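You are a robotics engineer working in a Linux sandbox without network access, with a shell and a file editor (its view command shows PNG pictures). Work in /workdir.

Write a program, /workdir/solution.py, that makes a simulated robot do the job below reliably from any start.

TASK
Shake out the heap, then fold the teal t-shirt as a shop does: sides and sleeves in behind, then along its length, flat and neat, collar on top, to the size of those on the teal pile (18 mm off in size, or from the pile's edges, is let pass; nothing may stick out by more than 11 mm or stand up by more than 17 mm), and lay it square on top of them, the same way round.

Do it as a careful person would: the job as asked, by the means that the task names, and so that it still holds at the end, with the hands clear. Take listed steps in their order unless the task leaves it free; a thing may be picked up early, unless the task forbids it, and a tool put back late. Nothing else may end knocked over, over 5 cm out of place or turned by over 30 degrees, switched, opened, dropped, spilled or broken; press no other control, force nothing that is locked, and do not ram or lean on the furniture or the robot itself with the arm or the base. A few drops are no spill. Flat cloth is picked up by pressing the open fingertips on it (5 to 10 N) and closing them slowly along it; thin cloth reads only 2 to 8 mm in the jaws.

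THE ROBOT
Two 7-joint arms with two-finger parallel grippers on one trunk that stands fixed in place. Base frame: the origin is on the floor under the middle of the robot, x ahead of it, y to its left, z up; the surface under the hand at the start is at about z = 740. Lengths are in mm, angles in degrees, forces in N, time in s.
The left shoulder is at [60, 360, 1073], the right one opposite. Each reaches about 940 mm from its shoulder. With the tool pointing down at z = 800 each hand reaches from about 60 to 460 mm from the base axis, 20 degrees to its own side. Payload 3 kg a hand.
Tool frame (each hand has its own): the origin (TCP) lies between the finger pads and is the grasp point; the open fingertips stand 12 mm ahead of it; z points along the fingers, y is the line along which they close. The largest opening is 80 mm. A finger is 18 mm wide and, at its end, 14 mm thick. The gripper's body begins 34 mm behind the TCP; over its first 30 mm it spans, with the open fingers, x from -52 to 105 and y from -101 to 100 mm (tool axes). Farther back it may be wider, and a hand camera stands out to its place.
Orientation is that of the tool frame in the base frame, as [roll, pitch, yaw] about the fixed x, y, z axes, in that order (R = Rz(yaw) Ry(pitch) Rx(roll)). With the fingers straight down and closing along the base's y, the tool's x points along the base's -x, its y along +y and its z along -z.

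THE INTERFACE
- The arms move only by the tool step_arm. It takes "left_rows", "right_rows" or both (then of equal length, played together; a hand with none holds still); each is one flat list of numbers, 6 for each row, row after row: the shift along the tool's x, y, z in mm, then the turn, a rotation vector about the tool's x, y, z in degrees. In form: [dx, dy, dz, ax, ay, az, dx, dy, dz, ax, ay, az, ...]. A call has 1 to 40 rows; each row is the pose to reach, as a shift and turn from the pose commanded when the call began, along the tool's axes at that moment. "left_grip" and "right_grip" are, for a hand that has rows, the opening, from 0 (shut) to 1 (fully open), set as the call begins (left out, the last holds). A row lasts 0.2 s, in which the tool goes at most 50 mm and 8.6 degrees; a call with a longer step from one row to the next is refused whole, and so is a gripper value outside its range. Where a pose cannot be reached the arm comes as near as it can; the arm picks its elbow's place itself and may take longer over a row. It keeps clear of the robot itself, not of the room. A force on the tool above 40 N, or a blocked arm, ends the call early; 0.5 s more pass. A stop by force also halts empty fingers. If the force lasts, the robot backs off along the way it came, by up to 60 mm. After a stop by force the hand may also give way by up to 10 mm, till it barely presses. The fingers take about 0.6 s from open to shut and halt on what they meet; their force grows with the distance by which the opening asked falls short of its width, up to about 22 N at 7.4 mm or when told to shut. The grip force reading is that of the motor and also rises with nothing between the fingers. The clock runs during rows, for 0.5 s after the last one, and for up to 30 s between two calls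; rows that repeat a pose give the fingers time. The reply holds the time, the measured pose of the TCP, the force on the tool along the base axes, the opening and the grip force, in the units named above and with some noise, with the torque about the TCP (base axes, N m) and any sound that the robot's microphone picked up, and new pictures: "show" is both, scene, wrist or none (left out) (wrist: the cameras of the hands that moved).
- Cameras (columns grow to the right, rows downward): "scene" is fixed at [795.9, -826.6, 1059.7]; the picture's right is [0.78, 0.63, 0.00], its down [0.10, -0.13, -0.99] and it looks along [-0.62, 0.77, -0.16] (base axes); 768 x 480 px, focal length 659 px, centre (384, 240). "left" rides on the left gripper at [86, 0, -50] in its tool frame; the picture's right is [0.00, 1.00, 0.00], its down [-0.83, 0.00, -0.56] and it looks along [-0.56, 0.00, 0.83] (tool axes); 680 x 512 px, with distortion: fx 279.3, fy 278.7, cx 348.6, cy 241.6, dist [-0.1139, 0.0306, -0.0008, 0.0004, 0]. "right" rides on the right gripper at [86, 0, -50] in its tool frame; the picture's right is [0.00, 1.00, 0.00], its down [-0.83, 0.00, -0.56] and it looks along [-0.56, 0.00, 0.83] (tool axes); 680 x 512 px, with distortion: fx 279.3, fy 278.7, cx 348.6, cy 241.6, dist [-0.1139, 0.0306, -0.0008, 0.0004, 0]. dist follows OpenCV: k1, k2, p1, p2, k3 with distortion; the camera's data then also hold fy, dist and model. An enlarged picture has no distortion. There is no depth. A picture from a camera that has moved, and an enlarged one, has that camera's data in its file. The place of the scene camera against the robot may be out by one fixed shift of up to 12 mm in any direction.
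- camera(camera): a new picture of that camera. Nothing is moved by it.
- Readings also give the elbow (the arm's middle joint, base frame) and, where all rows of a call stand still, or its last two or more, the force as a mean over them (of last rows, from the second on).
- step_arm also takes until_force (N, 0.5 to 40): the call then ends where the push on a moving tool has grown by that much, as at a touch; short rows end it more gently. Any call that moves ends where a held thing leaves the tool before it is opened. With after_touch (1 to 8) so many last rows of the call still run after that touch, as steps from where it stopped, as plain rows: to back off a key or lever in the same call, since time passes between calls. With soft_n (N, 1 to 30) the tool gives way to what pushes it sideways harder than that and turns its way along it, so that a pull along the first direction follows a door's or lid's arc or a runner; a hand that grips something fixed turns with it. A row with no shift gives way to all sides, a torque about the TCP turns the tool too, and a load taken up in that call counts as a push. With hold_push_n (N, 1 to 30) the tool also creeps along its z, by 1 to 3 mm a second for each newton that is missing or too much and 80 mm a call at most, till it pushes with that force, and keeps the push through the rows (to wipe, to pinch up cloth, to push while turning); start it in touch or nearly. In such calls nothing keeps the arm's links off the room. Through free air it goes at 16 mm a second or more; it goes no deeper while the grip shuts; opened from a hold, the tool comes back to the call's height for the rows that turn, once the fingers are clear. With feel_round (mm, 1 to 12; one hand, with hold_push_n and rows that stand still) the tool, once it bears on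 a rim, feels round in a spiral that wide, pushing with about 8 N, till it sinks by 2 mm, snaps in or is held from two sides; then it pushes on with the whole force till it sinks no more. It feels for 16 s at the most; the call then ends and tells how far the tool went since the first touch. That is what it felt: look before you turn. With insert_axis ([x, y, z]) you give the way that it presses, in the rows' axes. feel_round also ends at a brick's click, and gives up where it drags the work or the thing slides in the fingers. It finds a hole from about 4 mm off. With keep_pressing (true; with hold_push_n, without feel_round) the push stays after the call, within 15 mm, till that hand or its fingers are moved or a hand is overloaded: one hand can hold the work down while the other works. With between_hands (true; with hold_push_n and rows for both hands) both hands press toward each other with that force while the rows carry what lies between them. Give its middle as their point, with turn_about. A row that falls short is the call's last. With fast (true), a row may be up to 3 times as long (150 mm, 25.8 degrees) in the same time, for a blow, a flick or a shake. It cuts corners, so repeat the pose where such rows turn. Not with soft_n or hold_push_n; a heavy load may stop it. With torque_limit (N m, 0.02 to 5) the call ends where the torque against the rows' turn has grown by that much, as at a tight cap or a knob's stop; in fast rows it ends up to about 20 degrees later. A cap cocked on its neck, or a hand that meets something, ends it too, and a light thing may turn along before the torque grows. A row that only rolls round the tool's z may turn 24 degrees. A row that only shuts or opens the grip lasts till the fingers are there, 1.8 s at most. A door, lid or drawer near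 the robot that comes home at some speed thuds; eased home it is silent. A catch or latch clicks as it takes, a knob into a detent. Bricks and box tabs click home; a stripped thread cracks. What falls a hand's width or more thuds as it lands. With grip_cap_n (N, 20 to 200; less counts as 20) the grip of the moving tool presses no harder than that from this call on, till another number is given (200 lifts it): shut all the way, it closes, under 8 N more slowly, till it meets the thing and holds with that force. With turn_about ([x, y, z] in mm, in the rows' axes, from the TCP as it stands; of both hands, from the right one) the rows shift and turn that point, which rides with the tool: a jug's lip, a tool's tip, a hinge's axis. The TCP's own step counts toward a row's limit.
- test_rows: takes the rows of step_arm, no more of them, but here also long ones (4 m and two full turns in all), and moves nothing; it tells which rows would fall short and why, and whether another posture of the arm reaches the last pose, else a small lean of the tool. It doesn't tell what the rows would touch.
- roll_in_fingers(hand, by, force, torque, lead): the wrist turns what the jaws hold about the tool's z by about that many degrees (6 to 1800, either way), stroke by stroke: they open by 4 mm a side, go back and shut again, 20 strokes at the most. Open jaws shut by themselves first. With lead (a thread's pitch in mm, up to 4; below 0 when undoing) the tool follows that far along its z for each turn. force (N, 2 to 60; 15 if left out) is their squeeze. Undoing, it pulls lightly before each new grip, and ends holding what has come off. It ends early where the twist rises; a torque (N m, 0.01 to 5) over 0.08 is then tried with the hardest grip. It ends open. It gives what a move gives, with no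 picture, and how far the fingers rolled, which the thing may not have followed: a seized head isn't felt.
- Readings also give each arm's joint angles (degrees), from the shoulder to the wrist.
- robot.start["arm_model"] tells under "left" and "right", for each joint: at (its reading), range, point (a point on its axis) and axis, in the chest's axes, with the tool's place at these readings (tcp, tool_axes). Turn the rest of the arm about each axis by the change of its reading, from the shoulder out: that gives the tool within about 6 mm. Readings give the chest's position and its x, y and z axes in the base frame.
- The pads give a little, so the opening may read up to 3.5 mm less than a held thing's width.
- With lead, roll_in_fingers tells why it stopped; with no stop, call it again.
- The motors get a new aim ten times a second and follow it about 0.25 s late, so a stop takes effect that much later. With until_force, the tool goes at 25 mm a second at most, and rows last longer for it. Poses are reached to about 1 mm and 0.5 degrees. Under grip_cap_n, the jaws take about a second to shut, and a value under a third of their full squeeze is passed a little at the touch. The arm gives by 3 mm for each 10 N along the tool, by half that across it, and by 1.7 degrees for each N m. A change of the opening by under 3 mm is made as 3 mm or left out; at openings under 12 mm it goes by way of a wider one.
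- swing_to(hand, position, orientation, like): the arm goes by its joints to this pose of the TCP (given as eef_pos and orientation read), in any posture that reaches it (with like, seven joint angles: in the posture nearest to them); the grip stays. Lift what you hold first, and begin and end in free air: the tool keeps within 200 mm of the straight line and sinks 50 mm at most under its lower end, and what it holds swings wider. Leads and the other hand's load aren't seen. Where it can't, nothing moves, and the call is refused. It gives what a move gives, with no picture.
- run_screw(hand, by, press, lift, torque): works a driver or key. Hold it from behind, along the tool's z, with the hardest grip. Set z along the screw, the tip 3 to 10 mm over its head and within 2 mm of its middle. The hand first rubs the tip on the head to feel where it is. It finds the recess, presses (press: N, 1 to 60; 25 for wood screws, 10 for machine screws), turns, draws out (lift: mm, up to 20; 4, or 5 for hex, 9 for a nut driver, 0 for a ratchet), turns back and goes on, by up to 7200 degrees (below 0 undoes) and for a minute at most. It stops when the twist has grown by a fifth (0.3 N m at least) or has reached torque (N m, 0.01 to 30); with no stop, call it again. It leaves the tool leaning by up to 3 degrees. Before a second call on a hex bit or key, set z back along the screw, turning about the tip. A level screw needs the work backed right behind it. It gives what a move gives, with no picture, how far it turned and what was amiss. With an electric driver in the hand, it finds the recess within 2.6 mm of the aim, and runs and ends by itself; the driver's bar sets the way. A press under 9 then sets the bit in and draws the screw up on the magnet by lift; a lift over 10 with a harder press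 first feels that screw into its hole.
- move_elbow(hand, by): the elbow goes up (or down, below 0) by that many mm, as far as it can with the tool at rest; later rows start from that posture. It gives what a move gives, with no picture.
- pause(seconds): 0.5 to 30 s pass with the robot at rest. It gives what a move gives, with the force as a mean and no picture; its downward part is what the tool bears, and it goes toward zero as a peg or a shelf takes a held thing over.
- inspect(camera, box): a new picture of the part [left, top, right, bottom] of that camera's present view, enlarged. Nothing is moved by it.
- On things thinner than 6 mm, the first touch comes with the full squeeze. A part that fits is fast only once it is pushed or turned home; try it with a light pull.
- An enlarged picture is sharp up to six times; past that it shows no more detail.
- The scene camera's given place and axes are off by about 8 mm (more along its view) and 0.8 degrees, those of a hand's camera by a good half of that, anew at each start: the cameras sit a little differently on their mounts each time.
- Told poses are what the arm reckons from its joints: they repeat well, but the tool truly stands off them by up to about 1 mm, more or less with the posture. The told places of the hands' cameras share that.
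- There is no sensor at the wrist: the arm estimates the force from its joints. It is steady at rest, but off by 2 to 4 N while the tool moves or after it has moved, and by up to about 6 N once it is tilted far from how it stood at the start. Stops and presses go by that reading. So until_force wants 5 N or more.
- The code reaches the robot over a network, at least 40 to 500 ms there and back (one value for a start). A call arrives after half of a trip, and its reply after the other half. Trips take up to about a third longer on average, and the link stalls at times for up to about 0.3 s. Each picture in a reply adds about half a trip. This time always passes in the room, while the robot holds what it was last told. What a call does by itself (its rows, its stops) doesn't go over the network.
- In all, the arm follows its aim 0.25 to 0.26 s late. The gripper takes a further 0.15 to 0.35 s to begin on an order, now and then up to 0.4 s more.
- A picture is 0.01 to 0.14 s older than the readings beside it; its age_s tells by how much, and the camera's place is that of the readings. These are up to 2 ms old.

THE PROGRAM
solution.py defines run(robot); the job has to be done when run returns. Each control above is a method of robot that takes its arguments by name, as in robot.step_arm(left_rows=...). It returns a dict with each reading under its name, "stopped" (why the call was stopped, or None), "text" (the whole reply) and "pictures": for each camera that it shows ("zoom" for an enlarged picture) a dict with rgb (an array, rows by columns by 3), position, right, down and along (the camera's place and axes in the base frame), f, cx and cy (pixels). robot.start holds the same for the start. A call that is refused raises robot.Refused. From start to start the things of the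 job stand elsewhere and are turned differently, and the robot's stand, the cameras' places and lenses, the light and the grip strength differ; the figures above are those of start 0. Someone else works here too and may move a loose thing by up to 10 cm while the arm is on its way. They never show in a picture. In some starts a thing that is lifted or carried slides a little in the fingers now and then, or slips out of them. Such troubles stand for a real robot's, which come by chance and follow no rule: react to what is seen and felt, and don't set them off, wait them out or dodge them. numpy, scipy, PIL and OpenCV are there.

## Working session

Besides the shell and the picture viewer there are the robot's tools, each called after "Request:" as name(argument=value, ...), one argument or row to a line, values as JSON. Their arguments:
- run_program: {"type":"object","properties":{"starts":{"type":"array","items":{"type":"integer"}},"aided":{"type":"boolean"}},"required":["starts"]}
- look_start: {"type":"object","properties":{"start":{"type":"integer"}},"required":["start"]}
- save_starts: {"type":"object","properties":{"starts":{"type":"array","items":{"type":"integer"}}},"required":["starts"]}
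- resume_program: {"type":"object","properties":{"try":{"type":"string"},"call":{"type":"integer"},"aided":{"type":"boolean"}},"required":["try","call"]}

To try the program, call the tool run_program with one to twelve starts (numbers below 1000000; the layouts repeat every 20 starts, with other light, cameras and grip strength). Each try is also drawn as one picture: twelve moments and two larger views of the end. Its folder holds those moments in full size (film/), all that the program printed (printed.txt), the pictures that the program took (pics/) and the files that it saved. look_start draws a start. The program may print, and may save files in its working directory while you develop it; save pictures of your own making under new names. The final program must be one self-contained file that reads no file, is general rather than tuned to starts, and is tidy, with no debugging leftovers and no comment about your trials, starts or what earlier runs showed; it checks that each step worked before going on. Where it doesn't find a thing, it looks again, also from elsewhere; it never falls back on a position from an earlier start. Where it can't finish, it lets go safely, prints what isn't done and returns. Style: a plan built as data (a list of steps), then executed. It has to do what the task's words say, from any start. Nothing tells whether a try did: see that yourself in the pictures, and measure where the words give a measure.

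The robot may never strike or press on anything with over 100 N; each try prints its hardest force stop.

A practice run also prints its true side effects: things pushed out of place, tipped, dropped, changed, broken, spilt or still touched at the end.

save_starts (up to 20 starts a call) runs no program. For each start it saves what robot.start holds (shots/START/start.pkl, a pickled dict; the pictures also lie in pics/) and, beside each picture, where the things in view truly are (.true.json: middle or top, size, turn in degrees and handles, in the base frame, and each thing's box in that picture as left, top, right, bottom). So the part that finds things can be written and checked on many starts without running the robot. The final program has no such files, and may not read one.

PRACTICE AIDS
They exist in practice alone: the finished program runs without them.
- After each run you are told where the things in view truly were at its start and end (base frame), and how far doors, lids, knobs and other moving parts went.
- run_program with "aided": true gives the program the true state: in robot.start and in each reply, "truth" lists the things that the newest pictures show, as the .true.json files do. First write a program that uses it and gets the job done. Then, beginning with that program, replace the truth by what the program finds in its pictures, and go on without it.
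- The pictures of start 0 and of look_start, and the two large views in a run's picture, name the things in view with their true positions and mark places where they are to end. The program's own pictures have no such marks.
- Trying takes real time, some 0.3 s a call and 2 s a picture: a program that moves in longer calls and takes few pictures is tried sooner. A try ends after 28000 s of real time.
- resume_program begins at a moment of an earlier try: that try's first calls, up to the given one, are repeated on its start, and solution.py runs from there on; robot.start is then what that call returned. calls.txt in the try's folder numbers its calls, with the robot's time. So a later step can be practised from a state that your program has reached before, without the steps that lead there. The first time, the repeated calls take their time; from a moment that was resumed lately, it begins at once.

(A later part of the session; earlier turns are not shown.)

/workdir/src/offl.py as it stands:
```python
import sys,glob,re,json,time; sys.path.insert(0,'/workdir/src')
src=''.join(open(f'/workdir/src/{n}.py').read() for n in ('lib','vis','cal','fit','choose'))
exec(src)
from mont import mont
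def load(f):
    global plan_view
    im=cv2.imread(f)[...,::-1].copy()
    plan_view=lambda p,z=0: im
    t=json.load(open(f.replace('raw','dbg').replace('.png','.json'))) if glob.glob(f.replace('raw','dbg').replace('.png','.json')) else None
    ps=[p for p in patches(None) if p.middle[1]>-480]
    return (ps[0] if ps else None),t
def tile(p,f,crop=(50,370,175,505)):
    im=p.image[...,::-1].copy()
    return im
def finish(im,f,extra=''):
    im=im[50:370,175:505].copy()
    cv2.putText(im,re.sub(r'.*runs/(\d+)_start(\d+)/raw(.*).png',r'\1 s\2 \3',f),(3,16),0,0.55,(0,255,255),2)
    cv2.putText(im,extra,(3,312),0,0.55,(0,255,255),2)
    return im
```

```bash
cd /workdir; sed -n 1,400p src/f/d_job.py
```

```text
# ------------------------------------------------------------------------------------------------ the job

MID = 25.0                                        # y of the line on which the shirt is laid out
PILE_TOP, PILE_LENGTH, PILE_WIDTH = 781.0, 244.0, 215.0
FOLD_LINE = ((0, 480), (90, 103))                 # from the hem, from the middle line; the hem's end widens in the air
ACROSS = {h: -90 * SIDE[h] for h in HANDS}        # yaws with the jaws closing along x
ALONG = {h: 0 for h in HANDS}                     # yaws with the jaws closing along y
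PARK = {h: ((630, 480 * SIDE[h], 1030), down(-30 * SIDE[h])) for h in HANDS}
ELSEWHERE = ((500, -450, 1250), (470, -100, 1330), (450, -700, 1200))
SURVEY = ((470, 330, 1300, 0, -17, 0), (520, 480, 1080, -55, 0, 0), (480, 330, 1120, 0, 20, 0),
          (560, 220, 1080, 45, -5, 0), (500, 330, 1100, 0, -5, 25))


def half_width(station):
    return np.interp(station, *FOLD_LINE)


def course(pile, goal):
    """Places of the pile on a smooth way to a goal, along which it only ever slides sideways."""
    aside = (goal.middle - pile.middle) @ left_of(pile.up)
    if abs(aside) < 150:
        goal = pile._replace(middle=pile.middle + aside * left_of(pile.up))
    s, far = np.sign(aside), np.linalg.norm(goal.middle - pile.middle)
    way = CubicHermiteSpline([0, 1], [pile.middle, goal.middle], [1.1 * s * far * left_of(b.up) for b in (pile, goal)])
    return [pile._replace(middle=way(k), up=-s * left_of(unit(way(k, 1))))
            for k in np.linspace(0, 1, int(far / 15) + 2)]


def sharpest(way):
    return max(np.linalg.norm(b.up - a.up) / np.linalg.norm(b.middle - a.middle) for a, b in zip(way, way[1:]))


def close_to(a, b, mm, deg):
    return np.linalg.norm(a.middle - b.middle) < mm and abs(wrap(heading(a.up) - heading(b.up))) < deg


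class Job:
    def __init__(self, robot):
        self.robot, self.arms = robot, Arms(robot)
        self.mounts = {h: np.zeros(6) for h in HANDS}
        self.shirt = self.body = None             # the shirt as last seen, and its measures as it lay open
        self.box = None                           # the rectangle round the shirt, once its sides are in
        self.pile = self.home = None              # where the pile stands, and where it belongs while it is away
        self.pile_height = PILE_TOP - 6           # the height at which the pile's outline shows
        self.arms.note(robot.start)  # dev

    # -------------------------------------------------------------------------------------------- looking

    def see(self, h, z):
        reply = self.robot.camera(camera=h)
        self.arms.note(reply)  # dev
        return patches(remount(reply["pictures"][h], self.mounts[h]), z)

    def seek(self, what, pick, z, where, pitch=-17):
        """Look from one place, then from others, till pick finds something among the pieces of teal cloth."""
        for view in [(where, down(0, pitch))] + [(p, down(0, -17)) for p in ELSEWHERE]:
            self.arms.travel({"right": view, "left": PARK["left"]})
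            found = pick(self.see("right", z))
            if found:
                return found
        raise Trouble(f"the {what} is nowhere to be seen")

    def shirt_among(self, found):
        return next((p for p in found if np.linalg.norm(p.middle - self.pile.middle) > 130), None)

    def pile_among(self, found):
        return min(found, key=lambda p: np.linalg.norm(p.middle - self.pile.middle), default=None)

    def look(self, z=TABLE + 4, where=(470, MID, 1330)):
        self.shirt = self.seek("shirt", self.shirt_among, z, where)
        dump(sys._getframe(1).f_code.co_name.replace("_", ""), self.shirt, truth=self.arms.truth)  # dev
        return self.shirt

    def over_pile(self, pick):
        return self.seek("pile", pick, self.pile_height, at(self.pile.middle + (50, 0), 1100), -25)

    def measure_pile(self):
        self.pile = self.over_pile(lambda found: found and as_pile(self.pile_among(found)))
        log("PILE", self.pile.middle.round(1), round(heading(self.pile.up), 1), self.arms.boxes)  # dev

    def check_top(self, slack):
        """The shirt must lie front up on the pile, the same way round, with its edges near the pile's."""
        top = self.over_pile(self.pile_among)
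        box, spans = as_pile(top), (top.rim - self.pile.middle) @ frame(heading(self.pile.up)).T
        over = np.r_[spans.max(0), -spans.min(0)] - np.tile((PILE_LENGTH / 2, PILE_WIDTH / 2), 2)
        dump("laid" if slack else "smooth", top, truth=self.arms.truth)  # dev
        log("OUTLINE", "laid" if slack else "smooth", over.round(1).tolist(), self.arms.boxes)  # dev
        require(box and close_to(box, self.pile, 25, 10), "the shirt does not lie square on the pile")
        require(-17 - slack < over.min() and over.max() < 12 + slack and np.abs(over[:2] + over[2:]).max() < 18 + slack,
                f"the shirt's edges lie {over.round().tolist()} mm outside the pile's")

    # -------------------------------------------------------------------------------------------- handling

    def holding(self, hands):
        require(all(map(self.arms.holds, hands)), "the shirt slipped out")

    def pinch(self, grasps, opening=48.0, follow=None, top=TABLE, above=100):
        """Press the open fingertips on the cloth and shut them. grasps: hand -> (place, orientation).

        follow gives each hand a shift for the time in which it shuts. Tells whether all hands have cloth."""
        A = self.arms
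        A.move({h: [(at(q, top + above), R), (at(q, top + 24), R)] for h, (q, R) in grasps.items()}, opening=opening)
        A.move({h: (at(q, top + 17), R) for h, (q, R) in grasps.items()}, hold=3, hold_push_n=6)
        bare = [h for h in grasps if A.pose(h)[0][2] < TABLE + 13.3]
        if bare:
            A.move({h: (at(A.aim[h][0], TABLE + 14.3), None) for h in bare})
        ends = {h: A.aim[h][0] + at(follow[h] if follow else (0, 0), 0) for h in grasps}
        reply = A.move({h: (q, None) for h, q in ends.items()}, step=4, opening=0, **({} if bare else {"hold_push_n": 6}))
        if reply["stopped"] or max(map(A.width, grasps)) > 22:
            A.move({h: (at(q, max(A.aim[h][0][2], TABLE + 14.5)), None) for h, q in ends.items()}, hold=3, opening=0)
        return all(map(A.holds, grasps))

    def pinch_edges(self, edges, yaws, depth, slant=0, **heights):
        """Sweep edges into the jaws with the outer fingers. edges: hand -> (point on the edge, outward direction)."""
        for deep, margin in ((depth, 7.0), (depth + 10, 0.0), (depth + 25, -10.0)):
            opening = deep + margin
            grasps = {h: (q + (margin - opening / 2) * out, lean(closing(out, yaws[h]), -out, slant))
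                      for h, (q, out) in edges.items()}
            if self.pinch(grasps, opening, {h: -out * opening / 2 for h, (_, out) in edges.items()}, **heights):
                return
            log("MISSED edge")  # dev
            self.let_go(edges, 40, 40)
        raise Trouble("the edge did not come into the jaws")

    def pinch_tips(self, shirt, tips, inset=15):
        """Take hold just inside points of the shirt's outline. tips: hand -> point."""
        yaws = ALONG
        if len(tips) == 2:
            yaws = {h: -60 * SIDE[h] - (90 - heading(tips["left"] - tips["right"])) / 2 for h in HANDS}
        outs = {h: shirt.outward(tip) for h, tip in tips.items()}
        for deep in (inset, inset + 25):
            if self.pinch({h: (tips[h] - deep * out, closing(left_of(out), yaws[h])) for h, out in outs.items()}):
                return
            log("MISSED tip")  # dev
            self.let_go(tips, 48)
        raise Trouble("the cloth did not come into the jaws")

    def let_go(self, hands, opening=80, rise=70):
        self.arms.move({h: [(None, None)] * 6 + [self.arms.shifted(h, 0, 0, rise)] for h in hands}, opening=opening)

    def set_down(self, h):
        """Carry the shirt by one hand to the middle of the table and leave it there."""
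        A = self.arms
        A.travel({other(h): PARK[other(h)]})
        A.move({h: [(at(A.aim[h][0], 1150), None), ((430, 50, 1350), down()), ((480, 230, 800), down())]})
        self.let_go([h])

    def clear(self):
        """Lay down what the hands still hold, and draw them back."""
        A = self.arms
        A.aim = {h: A.pose(h) for h in HANDS}
        carrying = [h for h in HANDS if A.holds(h) and A.aim[h][0][2] > 860][:1]
        moves = [partial(self.let_go, [h for h in HANDS if h not in carrying], rise=40)]
        moves += [partial(self.set_down, h) for h in carrying]
        moves += [partial(A.travel, {h: PARK[h]}) for h in HANDS]
        for move in moves:
            try:
                move()
            except (Trouble, self.robot.Refused) as trouble:
                print("while drawing back:", trouble)
                log("CLEAR", trouble)  # dev

    def shake(self, hands):
        A = self.arms
        swings = ((0, 0), (50, 30), (-50, -10), (-50, -10), (50, 30), (50, 30), (-50, -10), (-50, -10), (40, 20), (0, 0))
        A.play({h: [(A.aim[h][0] + (dx, 0, dz), A.aim[h][1]) for dx, dz in swings] for h in hands}, fast=True)
        self.holding(hands)

    def take_tail(self, h, shake=False):
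        """Hang the shirt from one hand, draw it out along the table, and take its far end with the other."""
        A, o, s = self.arms, other(h), SIDE[h]
        aside = ((400, -s * 480, 1150), down())
        A.move({o: aside, h: [A.shifted(h, 0, 0, 120), ((430, -s * 50, 1350), down())]})
        if shake:
            self.shake([h])
        A.move({h: [((450, -s * 100, 1260), down()), ((480, s * 380, 790), down())],
                o: [aside, ((480, -s * 150, 1300), down(0, -17))]}, hold=1)
        self.holding([h])
        shirt = self.shirt_among(self.see(o, TABLE + 4))
        require(shirt, "the shirt's far end is not in view")
        dump("tail", shirt, [shirt.farthest(A.pose(h)[0])], A.truth)  # dev
        self.pinch_tips(shirt, {o: shirt.farthest(A.pose(h)[0])}, 12)

    def spread(self, span, hang, end, over_edge=False):
        """Lift the shirt with both hands, stretch it, shake it, and draw it out on the table up to x = end.

        span is a safe distance for the hands, hang how far the shirt reaches below them. With over_edge, its
        free end starts out below the table's near edge, which sweeps it flat."""
        A = self.arms
        turn = 90 - heading(A.aim["left"][0] - A.aim["right"][0])
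        yaws = {h: np.clip(yaw_of(h, *A.aim[h]) + turn, *sorted((50 * SIDE[h], -150 * SIDE[h]))) for h in HANDS}
        z = TABLE + hang + 60

        def both(apart, *way):
            return {h: [((x, MID + SIDE[h] * apart / 2, height), down(yaws[h])) for x, height in way] for h in HANDS}

        A.move({h: [A.shifted(h, 0, 0, 60)] + way for h, way in both(span, (430, z)).items()})
        A.move(both(span + 140, (430, z)), step=5, until_force=5)
        span = A.pose("left")[0][1] - A.pose("right")[0][1] - 14
        A.move(both(span, (430, z)))
        self.shake(HANDS)
        if over_edge:
            way = [(215, z)] * 3 + [(225, z - 110), (330, z - 150), (end - 50, TABLE + 71), (end, TABLE + 44)]
        else:
            start = max(end - hang - 60, 265)
            way = [(start, z)] * 2 + [(start, z - 35), (end - 50, TABLE + 60), (end, TABLE + 22)]
        A.move(both(span, *way), step=40)
        self.let_go(HANDS, 48)

    def spread_by_corners(self, h, shake=False):
        """With the shirt in one hand, work to two far corners of it and spread it by those."""
        self.take_tail(h, shake)
        self.let_go([h])
        self.take_tail(other(h), shake)
        self.spread(430, 350, 700)

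    def spread_by_hem(self, shirt, corners):
        across = unit(corners["left"] - corners["right"])
        up = left_of(across) * np.sign(left_of(across) @ (shirt.middle - corners["left"]))
        edges = {}
        for h, corner in corners.items():
            out = SIDE[h] * across
            edges[h] = (shirt.edge(shirt.edge(corner - 40 * out + 20 * up, out) - 12 * out, -up), -up)
        self.pinch_edges(edges, {h: ACROSS[h] + heading(across) - 90 for h in HANDS}, 17)
        self.spread(260, 490, 745, over_edge=True)

    def fold_over(self, lines, inward, yaws, rest, short, ducking=None):
        """Carry what the hands hold over a fold line, on which lines gives a point for each hand.

        The arc ends short of a half turn, at the height rest. A ducking hand leans away from the other arm."""
        A, ways = self.arms, {}
        for h, line in lines.items():
            p = A.aim[h][0]
            radius = (line - p[:2]) @ inward + 1
            ways[h] = []
            for angle in np.linspace(0, 180 - short, 13)[1:]:
                duck = (h == ducking) * np.interp(angle, (0, 30, 95, 150), (0, 1, 1, 0))
                c, s = toward(angle)
                place = at(p[:2] + inward * radius * (1 - c), p[2] + 0.85 * radius * s + (rest - p[2]) * angle / 180)
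                ways[h].append((place, lean(lean(closing(inward, yaws[h]), -inward, 25 * duck), (1, 0), 6 * duck)))
        A.move(ways, step=30)
        self.let_go(HANDS, 50)

    def slide_pile(self, way, slant):
        """Push the pile along a way with the open right fingers against its side, then measure where it stands."""
        A = self.arms
        s = np.sign((way[-1].middle - way[0].middle) @ left_of(way[0].up))
        reach, z = (11, TABLE + 17.3) if slant else (9, TABLE + 16)

        def beside(pile, gap=0):
            inward = s * left_of(pile.up)
            place = pile.middle - (PILE_WIDTH / 2 + reach + gap) * inward
            return at(place, z), lean(down(90 + heading(pile.up)), inward, slant)

        p, R = beside(way[0], 30)
        A.move({"right": [(at(p, 900), R), (at(p, 835), R)]}, opening=80)
        require(not A.move({"right": (p, R)}, step=20, until_force=12)["stopped"], "something lies beside the pile")
        stuck = 0
        while A.move({"right": [beside(pile) for pile in way]}, step=17, until_force=15)["stopped"]:
            gain = int(np.argmin([np.linalg.norm(beside(pile)[0] - A.aim["right"][0]) for pile in way]))
            way, stuck = way[gain:], 0 if gain else stuck + 1
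            self.pile = way[0]
            A.move({"right": beside(self.pile, 15)})
            require(stuck < 4, "the pile would not slide")
        self.pile = way[-1]
        A.move({"right": beside(self.pile, 25)})
        self.measure_pile()

    def make_room(self):
        """Get the shirt clear of the pile, and the pile back in its place."""
        self.pile_height = PILE_TOP - 6
        for _ in range(3):
            found = self.seek("pile", list, TABLE + 20, ELSEWHERE[1])
            cloth = self.shirt_among(found) or found[0]
            dump("room", cloth, truth=self.arms.truth)  # dev
            if np.linalg.norm(cloth.rim - self.pile.middle, axis=1).min() > 210:
                return self.return_pile()
            tip = cloth.farthest(self.pile.middle)
            h = "left" if tip[1] > 100 else "right"
            if np.linalg.norm(tip - self.pile.middle) > 240:
                self.pinch_tips(cloth, {h: tip})
            else:
                require(self.pinch({h: (self.pile.middle, down())}, top=PILE_TOP + 20), "the shirt would not come off")
            self.set_down(h)
        raise Trouble("the shirt would not come clear of the pile")

    # -------------------------------------------------------------------------------------------- steps

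    def calibrate(self):
        shots = [(h, self.robot.start["pictures"][h]) for h in HANDS]
        for x, y, z, yaw, pitch, roll in SURVEY:
            views = {h: ((x, s * y, z), down(s * yaw, pitch, s * roll)) for h, s in SIDE.items()}
            shots += [(h, picture) for h, picture in self.arms.move(views, hold=1, show="wrist")["pictures"].items()]
        self.mounts = mount_errors(shots)

    def find_pile(self):
        self.pile = self.seek("pile", lambda found: next(filter(None, map(as_pile, found)), None),
                              self.pile_height, (500, -500, 1250), -20)
        self.measure_pile()

    def shake_out(self):
        A = self.arms
        heap = self.look(TABLE + 50, (480, -300, 1150))
        A.move({"right": [(at(heap.middle, 950), down()), (at(heap.middle, TABLE + 70), down())]})
        A.move({"right": (None, None)}, opening=0)
        A.move({"right": ((480, -250, 1180), down())})
        self.shake(["right"])
        self.spread_by_corners("right")

    def lay_out(self):
        """Take the shirt by ever better holds till it lies open, face down, its collar toward the robot."""
        if self.home:
            self.make_room()
        hold = None
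        for count in range(12):
            shirt = self.look()
            body = self.body = Body(shirt)
            log("STATE", hold or "diagonal", "area", shirt.area, body.info, body.open, "print", shirt.shows_print)  # dev
            if body.open and shirt.shows_print:
                hold, points = "cuff", [body.cuffs["right"]]
            elif body.open and body.sleeves_out and body.length > 462 - 2 * count:
                return
            elif body.open and body.length > 470:
                hold, points = "hem", body.corners.values()
            elif body.square and hold == "hem":
                hold, points = "sleeves", body.cuffs.values()
            elif hold == "failed" and count % 2:
                hold, points = "tip", [shirt.extreme(toward(180 + 70 * count))]
            else:
                hold, points = next_hold(shirt)
            log("   next", hold, np.round(list(points)).tolist())  # dev
            try:
                self.open_by(hold, list(points))
            except Trouble as trouble:
                print(f"opening the shirt by its {hold}: {trouble}")
                log("TROUBLE", trouble)  # dev
                self.clear()
                hold = "failed"
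        raise Trouble("the shirt would not lie flat")

    def open_by(self, hold, points):
        if hold == "hem":
            self.spread_by_hem(self.shirt, by_hand(points))
        elif hold == "sleeves":
            self.pinch_tips(self.shirt, by_hand(points))
            self.spread(380, 410, 725)
        elif hold == "cuff":                      # the hands change sleeves, which turns the shirt over
            self.pinch_tips(self.shirt, {"left": points[0]})
            self.take_tail("left")
            self.spread(430, 350, 700)
        else:
            h = "left" if points[0][1] > 0 else "right"
            self.pinch_tips(self.shirt, {h: points[0]})
            self.spread_by_corners(h, shake=True)

    def fold_side(self, side, second=False):
        """The hand of that side takes the hem's corner, the other one the cuff."""
        A, shirt, body, near = self.arms, self.shirt, self.body, other(side)
        up, out = body.up, body.out[side]
        along = np.arange(40, body.length - 70, 20.0)

        def excess(cloth, way):
            return vec([(cloth.edge(body.hem + s * up, way) - body.hem) @ way for s in along]) - half_width(along)

        first = np.polyfit(along, excess(shirt, -out), 1) if second else (0, 0)
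        lines = {h: body.hem + s * up + (half_width(s) - np.clip(np.polyval(first, s), -9, 9)) * out
                 for h, s in ((side, 15), (near, body.length - 110))}
        corner = shirt.edge(shirt.edge(body.hem + 100 * up + 140 * out, -up) + 14 * up, out)
        cuff = shirt.edge(shirt.extreme(out + 0.2 * up) - 4 * up - 50 * out, out)
        A.move({side: (at(corner, 900), down()), near: ((460, MID + SIDE[near] * 100, 870), down())})
        self.pinch_edges({side: (corner, out), near: (cuff, out)}, ALONG, 15, above=55)
        self.fold_over(lines, -out, ALONG, TABLE + 24, 17, ducking=near)
        A.move({near: [((490, SIDE[near] * 220, 890), down()), ((620, SIDE[near] * 330, 1030), None)]})
        off = excess(self.look(TABLE + 7), out)
        log("FOLD", side, off.round().tolist(), round(((self.shirt.rim - body.hem) @ out).max()))  # dev
        require(np.abs(off).max() < 17 and ((self.shirt.rim - body.hem) @ out).max() < 122, "the fold is off its line")

    def fold_length(self):
        strip = self.shirt
        middle, up, length, width = box_of(strip, self.body.up)
        log("STRIP", middle.round(), round(heading(up), 1), round(length), round(width))  # dev
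        log("   widths", [round((strip.edge(middle + k * up, left_of(up)) - strip.edge(middle + k * up, -left_of(up))) @ left_of(up)) for k in range(-210, 211, 35)])  # dev
        require(455 < length < 505 and 183 < width < 222, f"the strip measures {length:.0f} x {width:.0f} mm")
        line = middle + (6 + np.clip((484 - length) / 2, 0, 4)) * up
        edges = {h: (strip.edge(middle - s * 78 * left_of(up), -up), -up) for h, s in SIDE.items()}
        self.pinch_edges(edges, ACROSS, V["hem_depth"])
        self.fold_over({h: line for h in HANDS}, up, ACROSS, TABLE + 34, 3)
        box = self.box = box_of(self.look(TABLE + 14, (line[0] - 80, line[1], 1180)), up)
        log("PACKET", box.middle.round(), round(heading(box.up), 1), round(box.length), round(box.width), round(self.shirt.area / box.length / box.width, 2))  # dev
        require(230 < box.length < 270 and 185 < box.width < 225 and not self.shirt.shows_print,
                f"the packet measures {box.length:.0f} x {box.width:.0f} mm")

    def fetch_pile(self):
        """Slide the pile to where both hands reach over it."""
        if self.home:
            self.return_pile()
        self.measure_pile()
        self.home = self.pile
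```

```bash
cd /workdir; sed -n 400,540p src/f/d_job.py; cat src/variant.py; cat src/res.py; cat src/final.py
```

```text
        self.home = self.pile
        y = min(-245, self.shirt.rim[:, 1].min() - 135)
        goals = [self.pile._replace(middle=vec(x, y), up=toward(deg)) for x in (490, 502) for deg in (-6, -3)]
        way = min((course(self.pile, goal) for goal in goals), key=sharpest)
        log("COURSE", way[-1].middle, round(heading(way[-1].up)), round(1 / sharpest(way)))  # dev
        self.slide_pile(way, 0)
        require(close_to(self.pile, way[-1], 35, 15), "the pile did not come near")

    def lay_on_pile(self):
        """Lift the packet by its fold and turn it over onto the pile, open end first."""
        A, pile, (middle, open_end, _, _) = self.arms, self.pile, self.box
        apart, deep, hang = 79, 26, 231
        edges = {h: (self.shirt.edge(middle - s * apart * left_of(open_end), -open_end), -open_end)
                 for h, s in SIDE.items()}
        self.pinch_edges(edges, ACROSS, deep, slant=6, top=TABLE + 8)

        def upright(h):
            p, R = A.aim[h][0], closing(open_end, ACROSS[h])
            arc = [(p + hang * at(0.9 * (1 - c) * open_end, s), R) for c, s in map(toward, range(15, 91, 15))]
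            return arc + [(at(p[:2] + 0.6 * hang * open_end, PILE_TOP + hang + 45), R)]

        def over(h, ahead, height, slant=0):
            place = pile.middle + (deep / 2 - PILE_LENGTH / 2 + 4 + ahead) * pile.up + SIDE[h] * apart * left_of(pile.up)
            return at(place, PILE_TOP + height), lean(closing(pile.up, ACROSS[h]), pile.up, slant)

        A.move({h: upright(h) for h in HANDS}, step=30)
        A.move({h: over(h, hang + 30, hang + 45, 10) for h in HANDS}, step=30, turn=6, hold=3)
        self.holding(HANDS)
        way = ((hang + 28, hang + 5, 10), (hang - 5, hang - 45, 5), (100, 85), (30, 40), (0, 28))
        A.move({h: [over(h, *w) for w in way] for h in HANDS}, step=V["lay_step"], hold=1)
        self.let_go(HANDS, 64)
        self.pile_height = PILE_TOP + 14
        A.move({h: A.shifted(h, 90, 60 * s, 40) for h, s in SIDE.items()})
        self.check_top(slack=8)

    def pat_flat(self):
        pile, rows = self.pile, []
        R = closing(left_of(pile.up), 0)
        for k, s in enumerate((-100, -70, -40, -10, 20, 50)):
            for t in (29, -29) if k % 2 else (-58, 58):
                q = pile.middle + s * pile.up + t * left_of(pile.up)
                rows += [(at(q, PILE_TOP + 61), R)] * 2 + [(at(q, PILE_TOP + 26), R)] * 3 + [(at(q, PILE_TOP + 61), R)] * 2
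        self.arms.move({"right": (rows[0][0] + (0, 0, 30), R)}, opening=44)
        self.arms.move({"right": rows}, step=30)
        # dev{
        if V["tuck"]:
            A = self.arms
            dump("pre", self.over_pile(self.pile_among), truth=A.truth)
            def tuck(h):
                n = SIDE[h] * left_of(pile.up)
                R = lean(closing(pile.up, ACROSS[h]), -n, 20)
                return [(at(pile.middle + 82 * pile.up + t * n, z), R) for t, z in
                        ((150, 900), (150, 779), (150, 779), (126, 779), (121, 790), (V["tuck"], 797), (V["tuck"], 797), (V["tuck"], 797), (140, 800), (150, 900))]
            A.move({h: tuck(h) for h in HANDS}, step=20, opening=30)
        # dev}
        self.check_top(slack=0)

    def return_pile(self):
        """Slide the pile back to where it stood; the fingers lean in under the shirt's overhang."""
        for _ in range(3):
            self.measure_pile()
            if abs((self.home.middle - self.pile.middle) @ left_of(self.pile.up)) > 15:
                self.slide_pile(course(self.pile, self.home), 30)
            log("HOME", self.home.middle.round(), round(heading(self.home.up), 1))  # dev
            if close_to(self.pile, self.home, 35, 20):
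                self.home = None
                dump("done", self.over_pile(self.pile_among), truth=self.arms.truth)  # dev
                log("OUTLINE done", [], self.arms.boxes)  # dev
                return
        raise Trouble("the pile is not back in its place")


# ------------------------------------------------------------------------------------------------ the plan

Step = namedtuple("Step", "name act redo_from", defaults=[None])
LAY_OUT, RETURN = "lay the shirt out face down", "slide the pile back"
PLAN = [
    Step("calibrate the hand cameras", Job.calibrate),
    Step("find the pile", Job.find_pile),
    Step("shake out the heap", Job.shake_out, LAY_OUT),
    Step(LAY_OUT, Job.lay_out),
    Step("fold one side in", partial(Job.fold_side, side="left"), LAY_OUT),
    Step("fold the other side in", partial(Job.fold_side, side="right", second=True), LAY_OUT),
    Step("fold the shirt along its length", Job.fold_length, LAY_OUT),
    Step("slide the pile near", Job.fetch_pile),
    Step("lay the shirt on the pile", Job.lay_on_pile, LAY_OUT),
    Step("pat it flat", Job.pat_flat, LAY_OUT),
    Step(RETURN, Job.return_pile),
]
SETBACKS = 6


def attempt(job, name, act):
    try:
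        act(job)
        return True
    except (Trouble, job.robot.Refused) as trouble:
        print(f"{name}: {trouble}")
        log("FAILED", name, trouble)  # dev
        job.clear()
        return False


def run(robot):
    """Work through the plan. A step that fails is done again, from the step it names if it names one."""
    # dev{
    global FOLD_LINE, SETBACKS
    k = layout(robot)
    V.update(half=((90, 103), (85, 105), (93, 101))[k % 3], hem_depth=(24, 33)[k // 3 % 2], lay_step=(25, 48)[k % 2], tuck=(0, 108, 113)[k // 2 % 3])
    FOLD_LINE = ((0, 480), V["half"])
    log(V)
    # dev}
    job, names = Job(robot), [step.name for step in PLAN]
    k = setbacks = 0
    while k < len(PLAN):
        step = PLAN[k]
        if attempt(job, step.name, step.act):
            k += 1
        elif setbacks < SETBACKS:
            if time.time() - T0 > 2000: break  # dev
            k, setbacks = names.index(step.redo_from or step.name), setbacks + 1
        else:
            break
    for act in (Job.return_pile, Job.make_room):
        if job.home:
            attempt(job, RETURN, act)
    job.clear()
    undone = [name for name in names[k:] if name != RETURN or job.home]
    print("not done: " + "; ".join(undone) if undone else "the shirt lies folded on the pile")


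LAYOUTS = np.array([[334, -511, 1060], [336, -507, 1103], [314, -419, 1090], [402, -539, 1030], [383, -448, 1037], [385, -550, 1029], [365, -564, 1067], [375, -557, 1015], [374, -454, 1050], [396, -432, 1110], [370, -469, 1115], [302, -456, 1094], [375, -432, 1084], [327, -495, 1108], [429, -517, 1018], [431, -538, 1064], [436, -525, 1025], [390, -546, 1015], [373, -559, 1016], [433, -460, 1051]])


def layout(robot):
    d = np.linalg.norm(LAYOUTS - vec(robot.start["right_eef_pos"]), axis=1)
    log("layout", d.argmin(), round(d.min()))
    return int(d.argmin())
"""Per-start digest of a dev run."""
import sys,glob,json,re,numpy as np
run=sys.argv[1]
for d in sorted(glob.glob(f'runs/{run}_start*'),key=lambda d:int(d.split('start')[1])):
    L=open(d+'/log.txt').read(); out=[]
    for n in ('foldside','foldlength','laid','pre','smooth','done'):
        f=sorted(glob.glob(f'{d}/dbg*_{n}.json'))
        if f:
            t=json.load(open(f[-1])); c=np.array(t['own_corners']); out.append(f"{n} D={np.linalg.norm(c[0,:2]-c[1,:2]):.0f} z={t['top_z']:.0f}")
    print('==',d.split('/')[1],re.search(r"^\{.*\}",L,re.M)[0]); print('    ',' | '.join(out))
    ev=[]
    for l in L.split('\n'):
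        if l.startswith('STATE'): m=re.match(r'STATE (\w+) area \S+ (.*) (\w+) print (\w+)',l); ev.append(m[1]+('P' if m[4]=='True' else ''))
        elif l.startswith(('TROUBLE','FAILED','MISSED','STRIP','PACKET','CLEAR','SWING')): ev.append(l[:90])
        elif l.startswith('OUTLINE') and 'done' not in l: ev.append(l.split('] ')[0]+']')
        elif re.match(r'#\d+ .*SHORT',l): ev.append(l.split(' t=')[0])
        elif re.match(r'#\d+ .*stop=(?!None)',l) and not re.match(r'#\d+ (spread:1[34]|slide_pile:15)',l): ev.append(l.split(' t=')[0]+l.split('stop=')[1][:70])
    print('    ',' | '.join(ev))
"""Outline of the laid shirt in the frame of the true upper box."""
import sys; sys.path.insert(0,'/workdir/src')
from offl import *
import offl,os
run=sys.argv[1]; tiles=[]; name=os.environ.get('NAME','laid')
for s in sys.argv[2:]:
    L=open(f'runs/{run}_start{s}/log.txt').read()
    fs=sorted(glob.glob(f'runs/{run}_start{s}/raw*{name}.png'))
    if not fs: continue
    fs=fs[-1:]
    m=re.findall(r'OUTLINE '+name+r' .*?\[\(\[(.*?)\], (\S+),',L)[-1]
    c=np.array(eval(m[0]))[:2]; deg=float(m[1]); u=toward(deg); v=left_of(u)
    im=cv2.imread(fs[0])[...,::-1].copy(); offl.plan_view=lambda p,z=0: im
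    p=min(offl.patches(None),key=lambda p:np.linalg.norm(p.middle-c))
    t=json.load(open(fs[0].replace('raw','dbg').replace('.png','.json')))
    st=lambda q:[int(round(x)) for x in ((np.array(q)[:2]-c)@u,(np.array(q)[:2]-c)@v)]
    S,T=(p.points-c)@u,(p.points-c)@v
    print(s,'s',S.min().round(),S.max().round(),'t',T.min().round(),T.max().round(),'top',t['top_z'],'mid',st(t['centre']),'N',st(t['neck']),'own',[st(q) for q in t['own_corners']],'corners',[st(q)+[int(q[2])] for q in t['corners']])
    k=np.arange(150,-150,-1.); g=c+k[:,None,None]*u+k[None,:,None]*v
    rc=((vec(X1,Y1)-g)/PX).astype('f4'); o=cv2.remap(im[...,::-1],rc[...,1],rc[...,0],cv2.INTER_CUBIC)
    cv2.rectangle(o,(150-107,150-122),(150+107,150+122),(0,255,255),1); cv2.putText(o,f"s{s} {t['top_z']:.0f}",(3,16),0,0.55,(0,0,255),2); tiles.append(o)
mont(tiles,min(6,len(tiles)),300,'m.png')
```

```bash
cd /workdir; ls runs | tail -30; sed -n 120,175p runs/016_start14/calls.txt | cut -c1-160; grep -n -A400 '^#136' runs/016_start14/log.txt | cut -c1-220 | head -130
```

```text
014_start4
014_start5
014_start6
014_start7
014_start8
014_start9
015_start10
015_start11
015_start12
015_start13
015_start14
015_start15
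015_start16
015_start17
015_start18
015_start19
015_start8
015_start9
016_start0
016_start1
016_start13
016_start14
016_start17
016_start2
016_start3
016_start4
016_start5
016_start6
016_start7
016_start9
120 348.4 s step_arm
121 350.1 s swing_to
122 350.3 s camera
123 355.7 s step_arm
124 357.2 s step_arm
125 358.7 s step_arm
126 364.4 s step_arm
127 368.5 s step_arm
128 373.1 s step_arm
129 375.0 s swing_to
130 375.2 s camera
131 380.5 s step_arm
132 380.7 s camera
133 384.3 s step_arm
134 388.2 s step_arm
135 406.9 s step_arm
136 407.8 s step_arm
137 410.4 s step_arm
138 411.5 s step_arm
139 415.9 s step_arm
140 416.1 s camera
141 420.3 s step_arm
142 422.3 s step_arm
143 424.8 s step_arm
144 428.9 s step_arm
145 433.0 s step_arm
146 437.5 s step_arm
147 442.1 s step_arm
148 444.1 s step_arm
149 448.9 s step_arm
150 449.1 s camera
151 451.6 s step_arm
152 458.8 s step_arm
153 466.0 s step_arm
154 473.1 s step_arm
155 479.8 s step_arm
156 482.1 s step_arm
157 482.3 s camera
158 488.4 s step_arm
159 494.3 s step_arm
160 499.2 s step_arm
161 499.4 s camera
162 501.0 s step_arm
163 501.2 s camera
164 505.6 s step_arm
165 509.4 s step_arm
166 529.0 s step_arm
167 529.9 s step_arm
168 534.3 s step_arm
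169 534.5 s camera
170 536.0 s step_arm
171 536.2 s camera
172 538.5 s step_arm
173 539.7 s step_arm
174 542.1 s step_arm
355:#136 slide_pile:15  t=406.9 wall=2598 stop=stopped in row 30 (right hand): the force on the tool changed by as much as was asked; the commanded pose now lies on the row's line, as far along as the tool got
356-   r p=[501.5, -391.0, 757.6] err=30.2/3.1 F=[0.8, 0.0, 1.0] w=79.9 q=[-3, 24, -1, 146, 2, 10, -96]
357-#137 slide_pile:19  t=407.8 wall=2599 stop=None
358-   r p=[502.2, -408.2, 754.9] err=1.2/0.3 F=[-0.4, 0.4, 1.2] w=79.9 q=[-6, 25, 0, 145, 2, 10, -99]
359-#138 slide_pile:15  t=410.4 wall=2604 stop=None
360-   r p=[495.8, -362.0, 755.6] err=0.8/0.3 F=[0.3, -1.3, 2.1] w=79.9 q=[2, 24, -2, 147, 3, 9, -89]
361-#139 slide_pile:22  t=411.5 wall=2605 stop=None
362-   r p=[494.4, -387.3, 755.9] err=1.0/0.3 F=[0.6, 0.3, -0.3] w=79.9 q=[-1, 24, -2, 147, 2, 9, -92]
363-#140 seek:3  t=415.9 wall=2609 stop=None
364-   r p=[551.6, -244.4, 1099.6] err=0.8/0.0 F=[0.6, -0.1, 0.7] w=79.9 q=[6, 7, 6, 103, 4, 95, 11]
365-   l p=[629.7, 480.9, 1030.2] err=1.0/0.2 F=[0.0, -1.6, -1.0] w=79.7 q=[-12, 8, 0, 115, 0, 57, -42]
366-   as_pile [ 498.2 -246.8] 2.6 226 199 0.95
367-PILE [ 498.2 -246.8] 2.6 [([497.0, -245.0, 771.0], 3.0, 0), ([507.0, -249.0, 750.0], 0.0, 0)]
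368-#142 pinch:5  t=420.3 wall=2617 stop=None
369-   l p=[504.0, 99.8, 772.4] err=1.0/0.0 F=[0.6, 1.4, -1.5] w=32.9 q=[12, 30, 16, 129, -11, 28, -51]
370-   r p=[511.2, -57.3, 772.7] err=0.7/0.3 F=[0.1, -1.3, 1.1] w=33.5 q=[17, 33, 15, 123, -11, 31, -53]
371-#143 pinch:6  t=422.3 wall=2632 stop=None
372-   l p=[502.7, 101.1, 760.2] err=4.9/0.2 F=[1.1, -0.8, 1.8] w=32.9 q=[13, 32, 15, 129, -11, 26, -51]
373-   r p=[510.9, -57.4, 763.1] err=1.9/0.2 F=[0.5, 0.5, 0.5] w=32.5 q=[17, 34, 15, 123, -11, 30, -53]
374-#144 pinch:11  t=424.8 wall=2650 stop=None
375-   l p=[487.4, 98.3, 761.9] err=2.9/0.6 F=[1.8, -1.1, 9.6] w=6.9 q=[13, 30, 16, 132, -11, 24, -50]
376-   r p=[495.1, -57.7, 762.5] err=1.0/0.3 F=[2.6, -0.6, 5.5] w=6.6 q=[18, 33, 15, 126, -11, 28, -52]
377-#145 lay_on_pile:17  t=428.9 wall=2682 stop=None
378-   l p=[347.8, 94.2, 1054.4] err=3.2/0.2 F=[-0.1, -0.1, 1.1] w=6.2 q=[21, -28, 21, 148, 11, 60, -54]
379-   r p=[355.2, -64.2, 1055.5] err=1.9/0.3 F=[-0.8, -0.6, -0.5] w=6.3 q=[23, -23, 21, 143, 10, 59, -55]
380-#146 lay_on_pile:18  t=433.0 wall=2708 stop=None
381-   l p=[649.7, -160.5, 1055.6] err=1.6/0.2 F=[1.3, 0.2, 0.1] w=6.2 q=[32, 46, 21, 55, -23, 75, -37]
382-   r p=[657.3, -319.0, 1056.5] err=0.8/0.2 F=[0.0, 0.9, 0.0] w=6.3 q=[5, 5, -1, 118, 0, 48, -88]
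383-#147 lay_on_pile:21  t=437.5 wall=2742 stop=None
384-   l p=[390.7, -172.2, 811.0] err=2.3/0.3 F=[3.2, -0.3, 5.9] w=6.4 q=[34, 39, 25, 109, -26, 38, -13]
385-   r p=[397.9, -330.1, 809.1] err=1.0/0.3 F=[2.8, 0.0, 3.4] w=6.6 q=[5, 4, 0, 166, -1, 9, -86]
386-#148 let_go:1  t=442.1 wall=2772 stop=None
387-   l p=[390.0, -171.8, 877.7] err=1.9/0.2 F=[1.2, 0.0, -1.6] w=64.3 q=[31, 31, 29, 110, -21, 44, -15]
388-   r p=[397.1, -330.7, 878.3] err=0.6/0.2 F=[0.4, -1.6, 0.0] w=63.8 q=[4, -12, 0, 167, 0, 25, -87]
389-#149 lay_on_pile:24  t=444.1 wall=2774 stop=None
390-   l p=[478.7, -113.4, 918.9] err=1.9/0.2 F=[-0.2, 0.9, -1.8] w=64.3 q=[22, 28, 29, 108, -18, 49, -28]
391-   r p=[487.2, -390.8, 918.3] err=0.3/0.1 F=[0.4, 0.1, 0.7] w=63.8 q=[1, -5, -5, 150, -1, 34, -96]
392-#150 seek:3  t=448.9 wall=2777 stop=None
393-   r p=[547.9, -247.0, 1100.6] err=0.7/0.1 F=[0.9, -0.2, 1.6] w=79.8 q=[6, 6, 5, 104, 4, 95, 11]
394-   l p=[630.7, 480.2, 1029.9] err=0.7/0.3 F=[0.5, 0.4, -0.5] w=79.9 q=[-15, 8, 4, 114, -1, 57, -42]
395-   as_pile [ 495.6 -243.7] 4.5 230 213 0.96
396-OUTLINE laid [-2.9, 11.4, -3.0, -3.1] [([497.0, -245.0, 771.0], 3.0, 0), ([507.0, -249.0, 750.0], 0.0, 0)]
397-#152 pat_flat:7  t=451.6 wall=2779 stop=None
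398-   r p=[400.7, -309.2, 872.3] err=0.5/0.2 F=[0.7, 0.5, 1.7] w=43.8 q=[5, -10, 4, 166, 2, 24, 5]
399-#153 pat_flat:8  t=458.8 wall=2804 stop=None
400-   r p=[427.0, -221.1, 842.1] err=0.1/0.1 F=[0.6, -0.9, 0.2] w=43.8 q=[8, 3, 12, 158, -2, 19, 20]
401-#154 pat_flat:8  t=466.0 wall=2831 stop=None
402-   r p=[455.2, -190.3, 841.6] err=0.7/0.1 F=[0.6, -0.6, 0.4] w=43.8 q=[10, 8, 12, 151, -4, 22, 24]
403-#155 pat_flat:8  t=473.1 wall=2854 stop=None
404-   r p=[518.7, -245.5, 841.7] err=0.7/0.2 F=[0.1, -1.1, 1.4] w=43.8 q=[5, 13, 8, 143, -4, 25, 15]
405-#156 pat_flat:8  t=479.8 wall=2875 stop=None
406-   r p=[549.2, -273.6, 842.2] err=0.4/0.1 F=[1.2, -1.2, 0.2] w=43.8 q=[0, 16, 9, 138, -5, 27, 11]
407-#157 seek:3  t=482.1 wall=2877 stop=None
408-   r p=[547.8, -247.0, 1100.2] err=0.5/0.3 F=[-0.6, -0.2, 0.3] w=79.8 q=[0, 6, 12, 104, 4, 94, 11]
409-   l p=[630.7, 480.0, 1030.1] err=0.7/0.3 F=[0.3, -0.5, 0.5] w=79.9 q=[-15, 8, 4, 114, -1, 57, -41]
410-#159 pat_flat:18  t=488.4 wall=2883 stop=None
411-   l p=[580.1, -17.0, 917.1] err=0.8/0.4 F=[-0.9, 0.9, -0.4] w=30.2 q=[10, 25, 25, 114, 6, 33, -52]
412-   r p=[582.5, -373.4, 926.3] err=0.8/0.1 F=[0.9, -0.3, 0.6] w=30.0 q=[-14, 11, 8, 127, 20, 50, -100]
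413-#160 pat_flat:18  t=494.3 wall=2901 stop=None
414-   l p=[573.5, -92.9, 899.9] err=0.4/0.3 F=[1.5, 0.8, -1.4] w=30.2 q=[14, 34, 27, 107, 2, 30, -53]
415-   r p=[586.7, -393.3, 900.4] err=0.7/0.1 F=[0.4, -0.7, 0.1] w=30.0 q=[-18, 14, 10, 128, 25, 45, -120]
416-#161 seek:3  t=499.2 wall=2905 stop=None
417-   r p=[548.9, -246.9, 1099.9] err=0.7/0.2 F=[0.3, -1.3, 0.3] w=79.9 q=[0, 7, 12, 103, 4, 94, 11]
418-   l p=[630.3, 480.4, 1029.4] err=0.8/0.2 F=[0.6, 1.1, 0.9] w=79.8 q=[-16, 8, 4, 114, -1, 58, -41]
419-   as_pile [ 493.2 -245.7] 3.9 237 212 0.95
420-OUTLINE smooth [-3.0, 5.7, 3.3, 0.4] [([497.0, -246.0, 771.0], 2.0, 0), ([507.0, -249.0, 750.0], 0.0, 0)]
421-#163 seek:3  t=501.0 wall=2908 stop=None
422-   r p=[548.0, -246.5, 1099.9] err=0.4/0.3 F=[2.3, -1.1, 0.8] w=79.9 q=[0, 7, 12, 104, 4, 94, 11]
423-   l p=[630.2, 480.0, 1030.6] err=0.6/0.2 F=[0.2, 0.6, 1.7] w=79.8 q=[-16, 8, 4, 114, -1, 58, -41]
424-   as_pile [ 493.2 -245.5] 3.9 237 212 0.95
425-PILE [ 493.2 -245.5] 3.9 [([497.0, -246.0, 771.0], 2.0, 0), ([507.0, -249.0, 750.0], 0.0, 0)]
426-#165 slide_pile:12  t=505.6 wall=2912 stop=None
427-   r p=[483.4, -98.0, 834.9] err=0.7/0.2 F=[1.2, 0.9, 0.5] w=79.9 q=[17, 25, 22, 123, -40, 60, -26]
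428-#166 slide_pile:13  t=509.4 wall=2915 stop=None
429-   r p=[482.0, -97.3, 756.7] err=1.3/0.1 F=[0.0, 0.6, 1.2] w=79.9 q=[20, 36, 18, 120, -46, 54, -20]
430-#167 slide_pile:15  t=529.0 wall=3071 stop=None
431-   r p=[554.2, -559.2, 758.3] err=1.1/0.3 F=[-0.8, 2.4, -0.8] w=79.9 q=[-14, 33, -4, 125, -60, 31, -45]
432-#168 slide_pile:22  t=529.9 wall=3076 stop=None
433-   r p=[556.8, -535.3, 757.0] err=0.7/0.3 F=[-0.6, -0.4, 0.0] w=79.9 q=[-12, 33, -4, 125, -60, 33, -43]
434-#169 seek:3  t=534.3 wall=3080 stop=None
435-   r p=[588.9, -676.3, 1100.6] err=0.9/0.2 F=[-0.4, -0.6, -0.6] w=79.9 q=[-21, 27, -8, 74, -8, 100, -29]
436-   l p=[630.1, 479.9, 1029.8] err=0.2/0.2 F=[-0.3, 0.8, -0.7] w=79.8 q=[-16, 8, 4, 114, -1, 58, -41]
437-   as_pile [ 542.1 -671.2] -8.0 237 214 0.95
438-PILE [ 542.1 -671.2] -8.0 [([546.0, -672.0, 771.0], -10.0, 0), ([553.0, -685.0, 750.0], -12.0, 0)]
439-HOME [ 539. -677.] -7.3
440-#171 seek:3  t=536.0 wall=3082 stop=None
441-   r p=[592.1, -670.9, 1100.4] err=0.5/0.2 F=[0.6, -1.2, 0.6] w=79.9 q=[-21, 28, -7, 74, -8, 101, -28]
442-   l p=[630.1, 479.7, 1029.8] err=0.4/0.2 F=[-1.1, 0.9, -0.3] w=79.8 q=[-16, 8, 4, 114, -1, 58, -41]
443-OUTLINE done [] [([546.0, -672.0, 771.0], -10.0, 0), ([553.0, -685.0, 750.0], -12.0, 0)]
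444-#173 let_go:1  t=538.5 wall=3084 stop=None
445-   l p=[630.0, 479.9, 1069.3] err=0.5/0.1 F=[-0.3, -1.1, 0.1] w=79.8 q=[-16, 6, 4, 111, 0, 63, -42]
446-   r p=[592.5, -669.9, 1139.6] err=1.3/0.1 F=[1.2, -1.5, 0.7] w=79.9 q=[-21, 28, -8, 68, -8, 106, -29]
447-#174 clear:10  t=539.7 wall=3085 stop=None
448-   l p=[629.7, 479.8, 1030.3] err=0.5/0.4 F=[-0.6, 1.7, 1.1] w=79.8 q=[-16, 8, 4, 115, -1, 57, -42]
449-#175 clear:10  t=542.1 wall=3087 stop=None
450-   r p=[629.3, -480.5, 1029.2] err=1.2/0.5 F=[-0.2, -0.6, 0.1] w=79.9 q=[-14, 8, 2, 114, -1, 58, -42]
```

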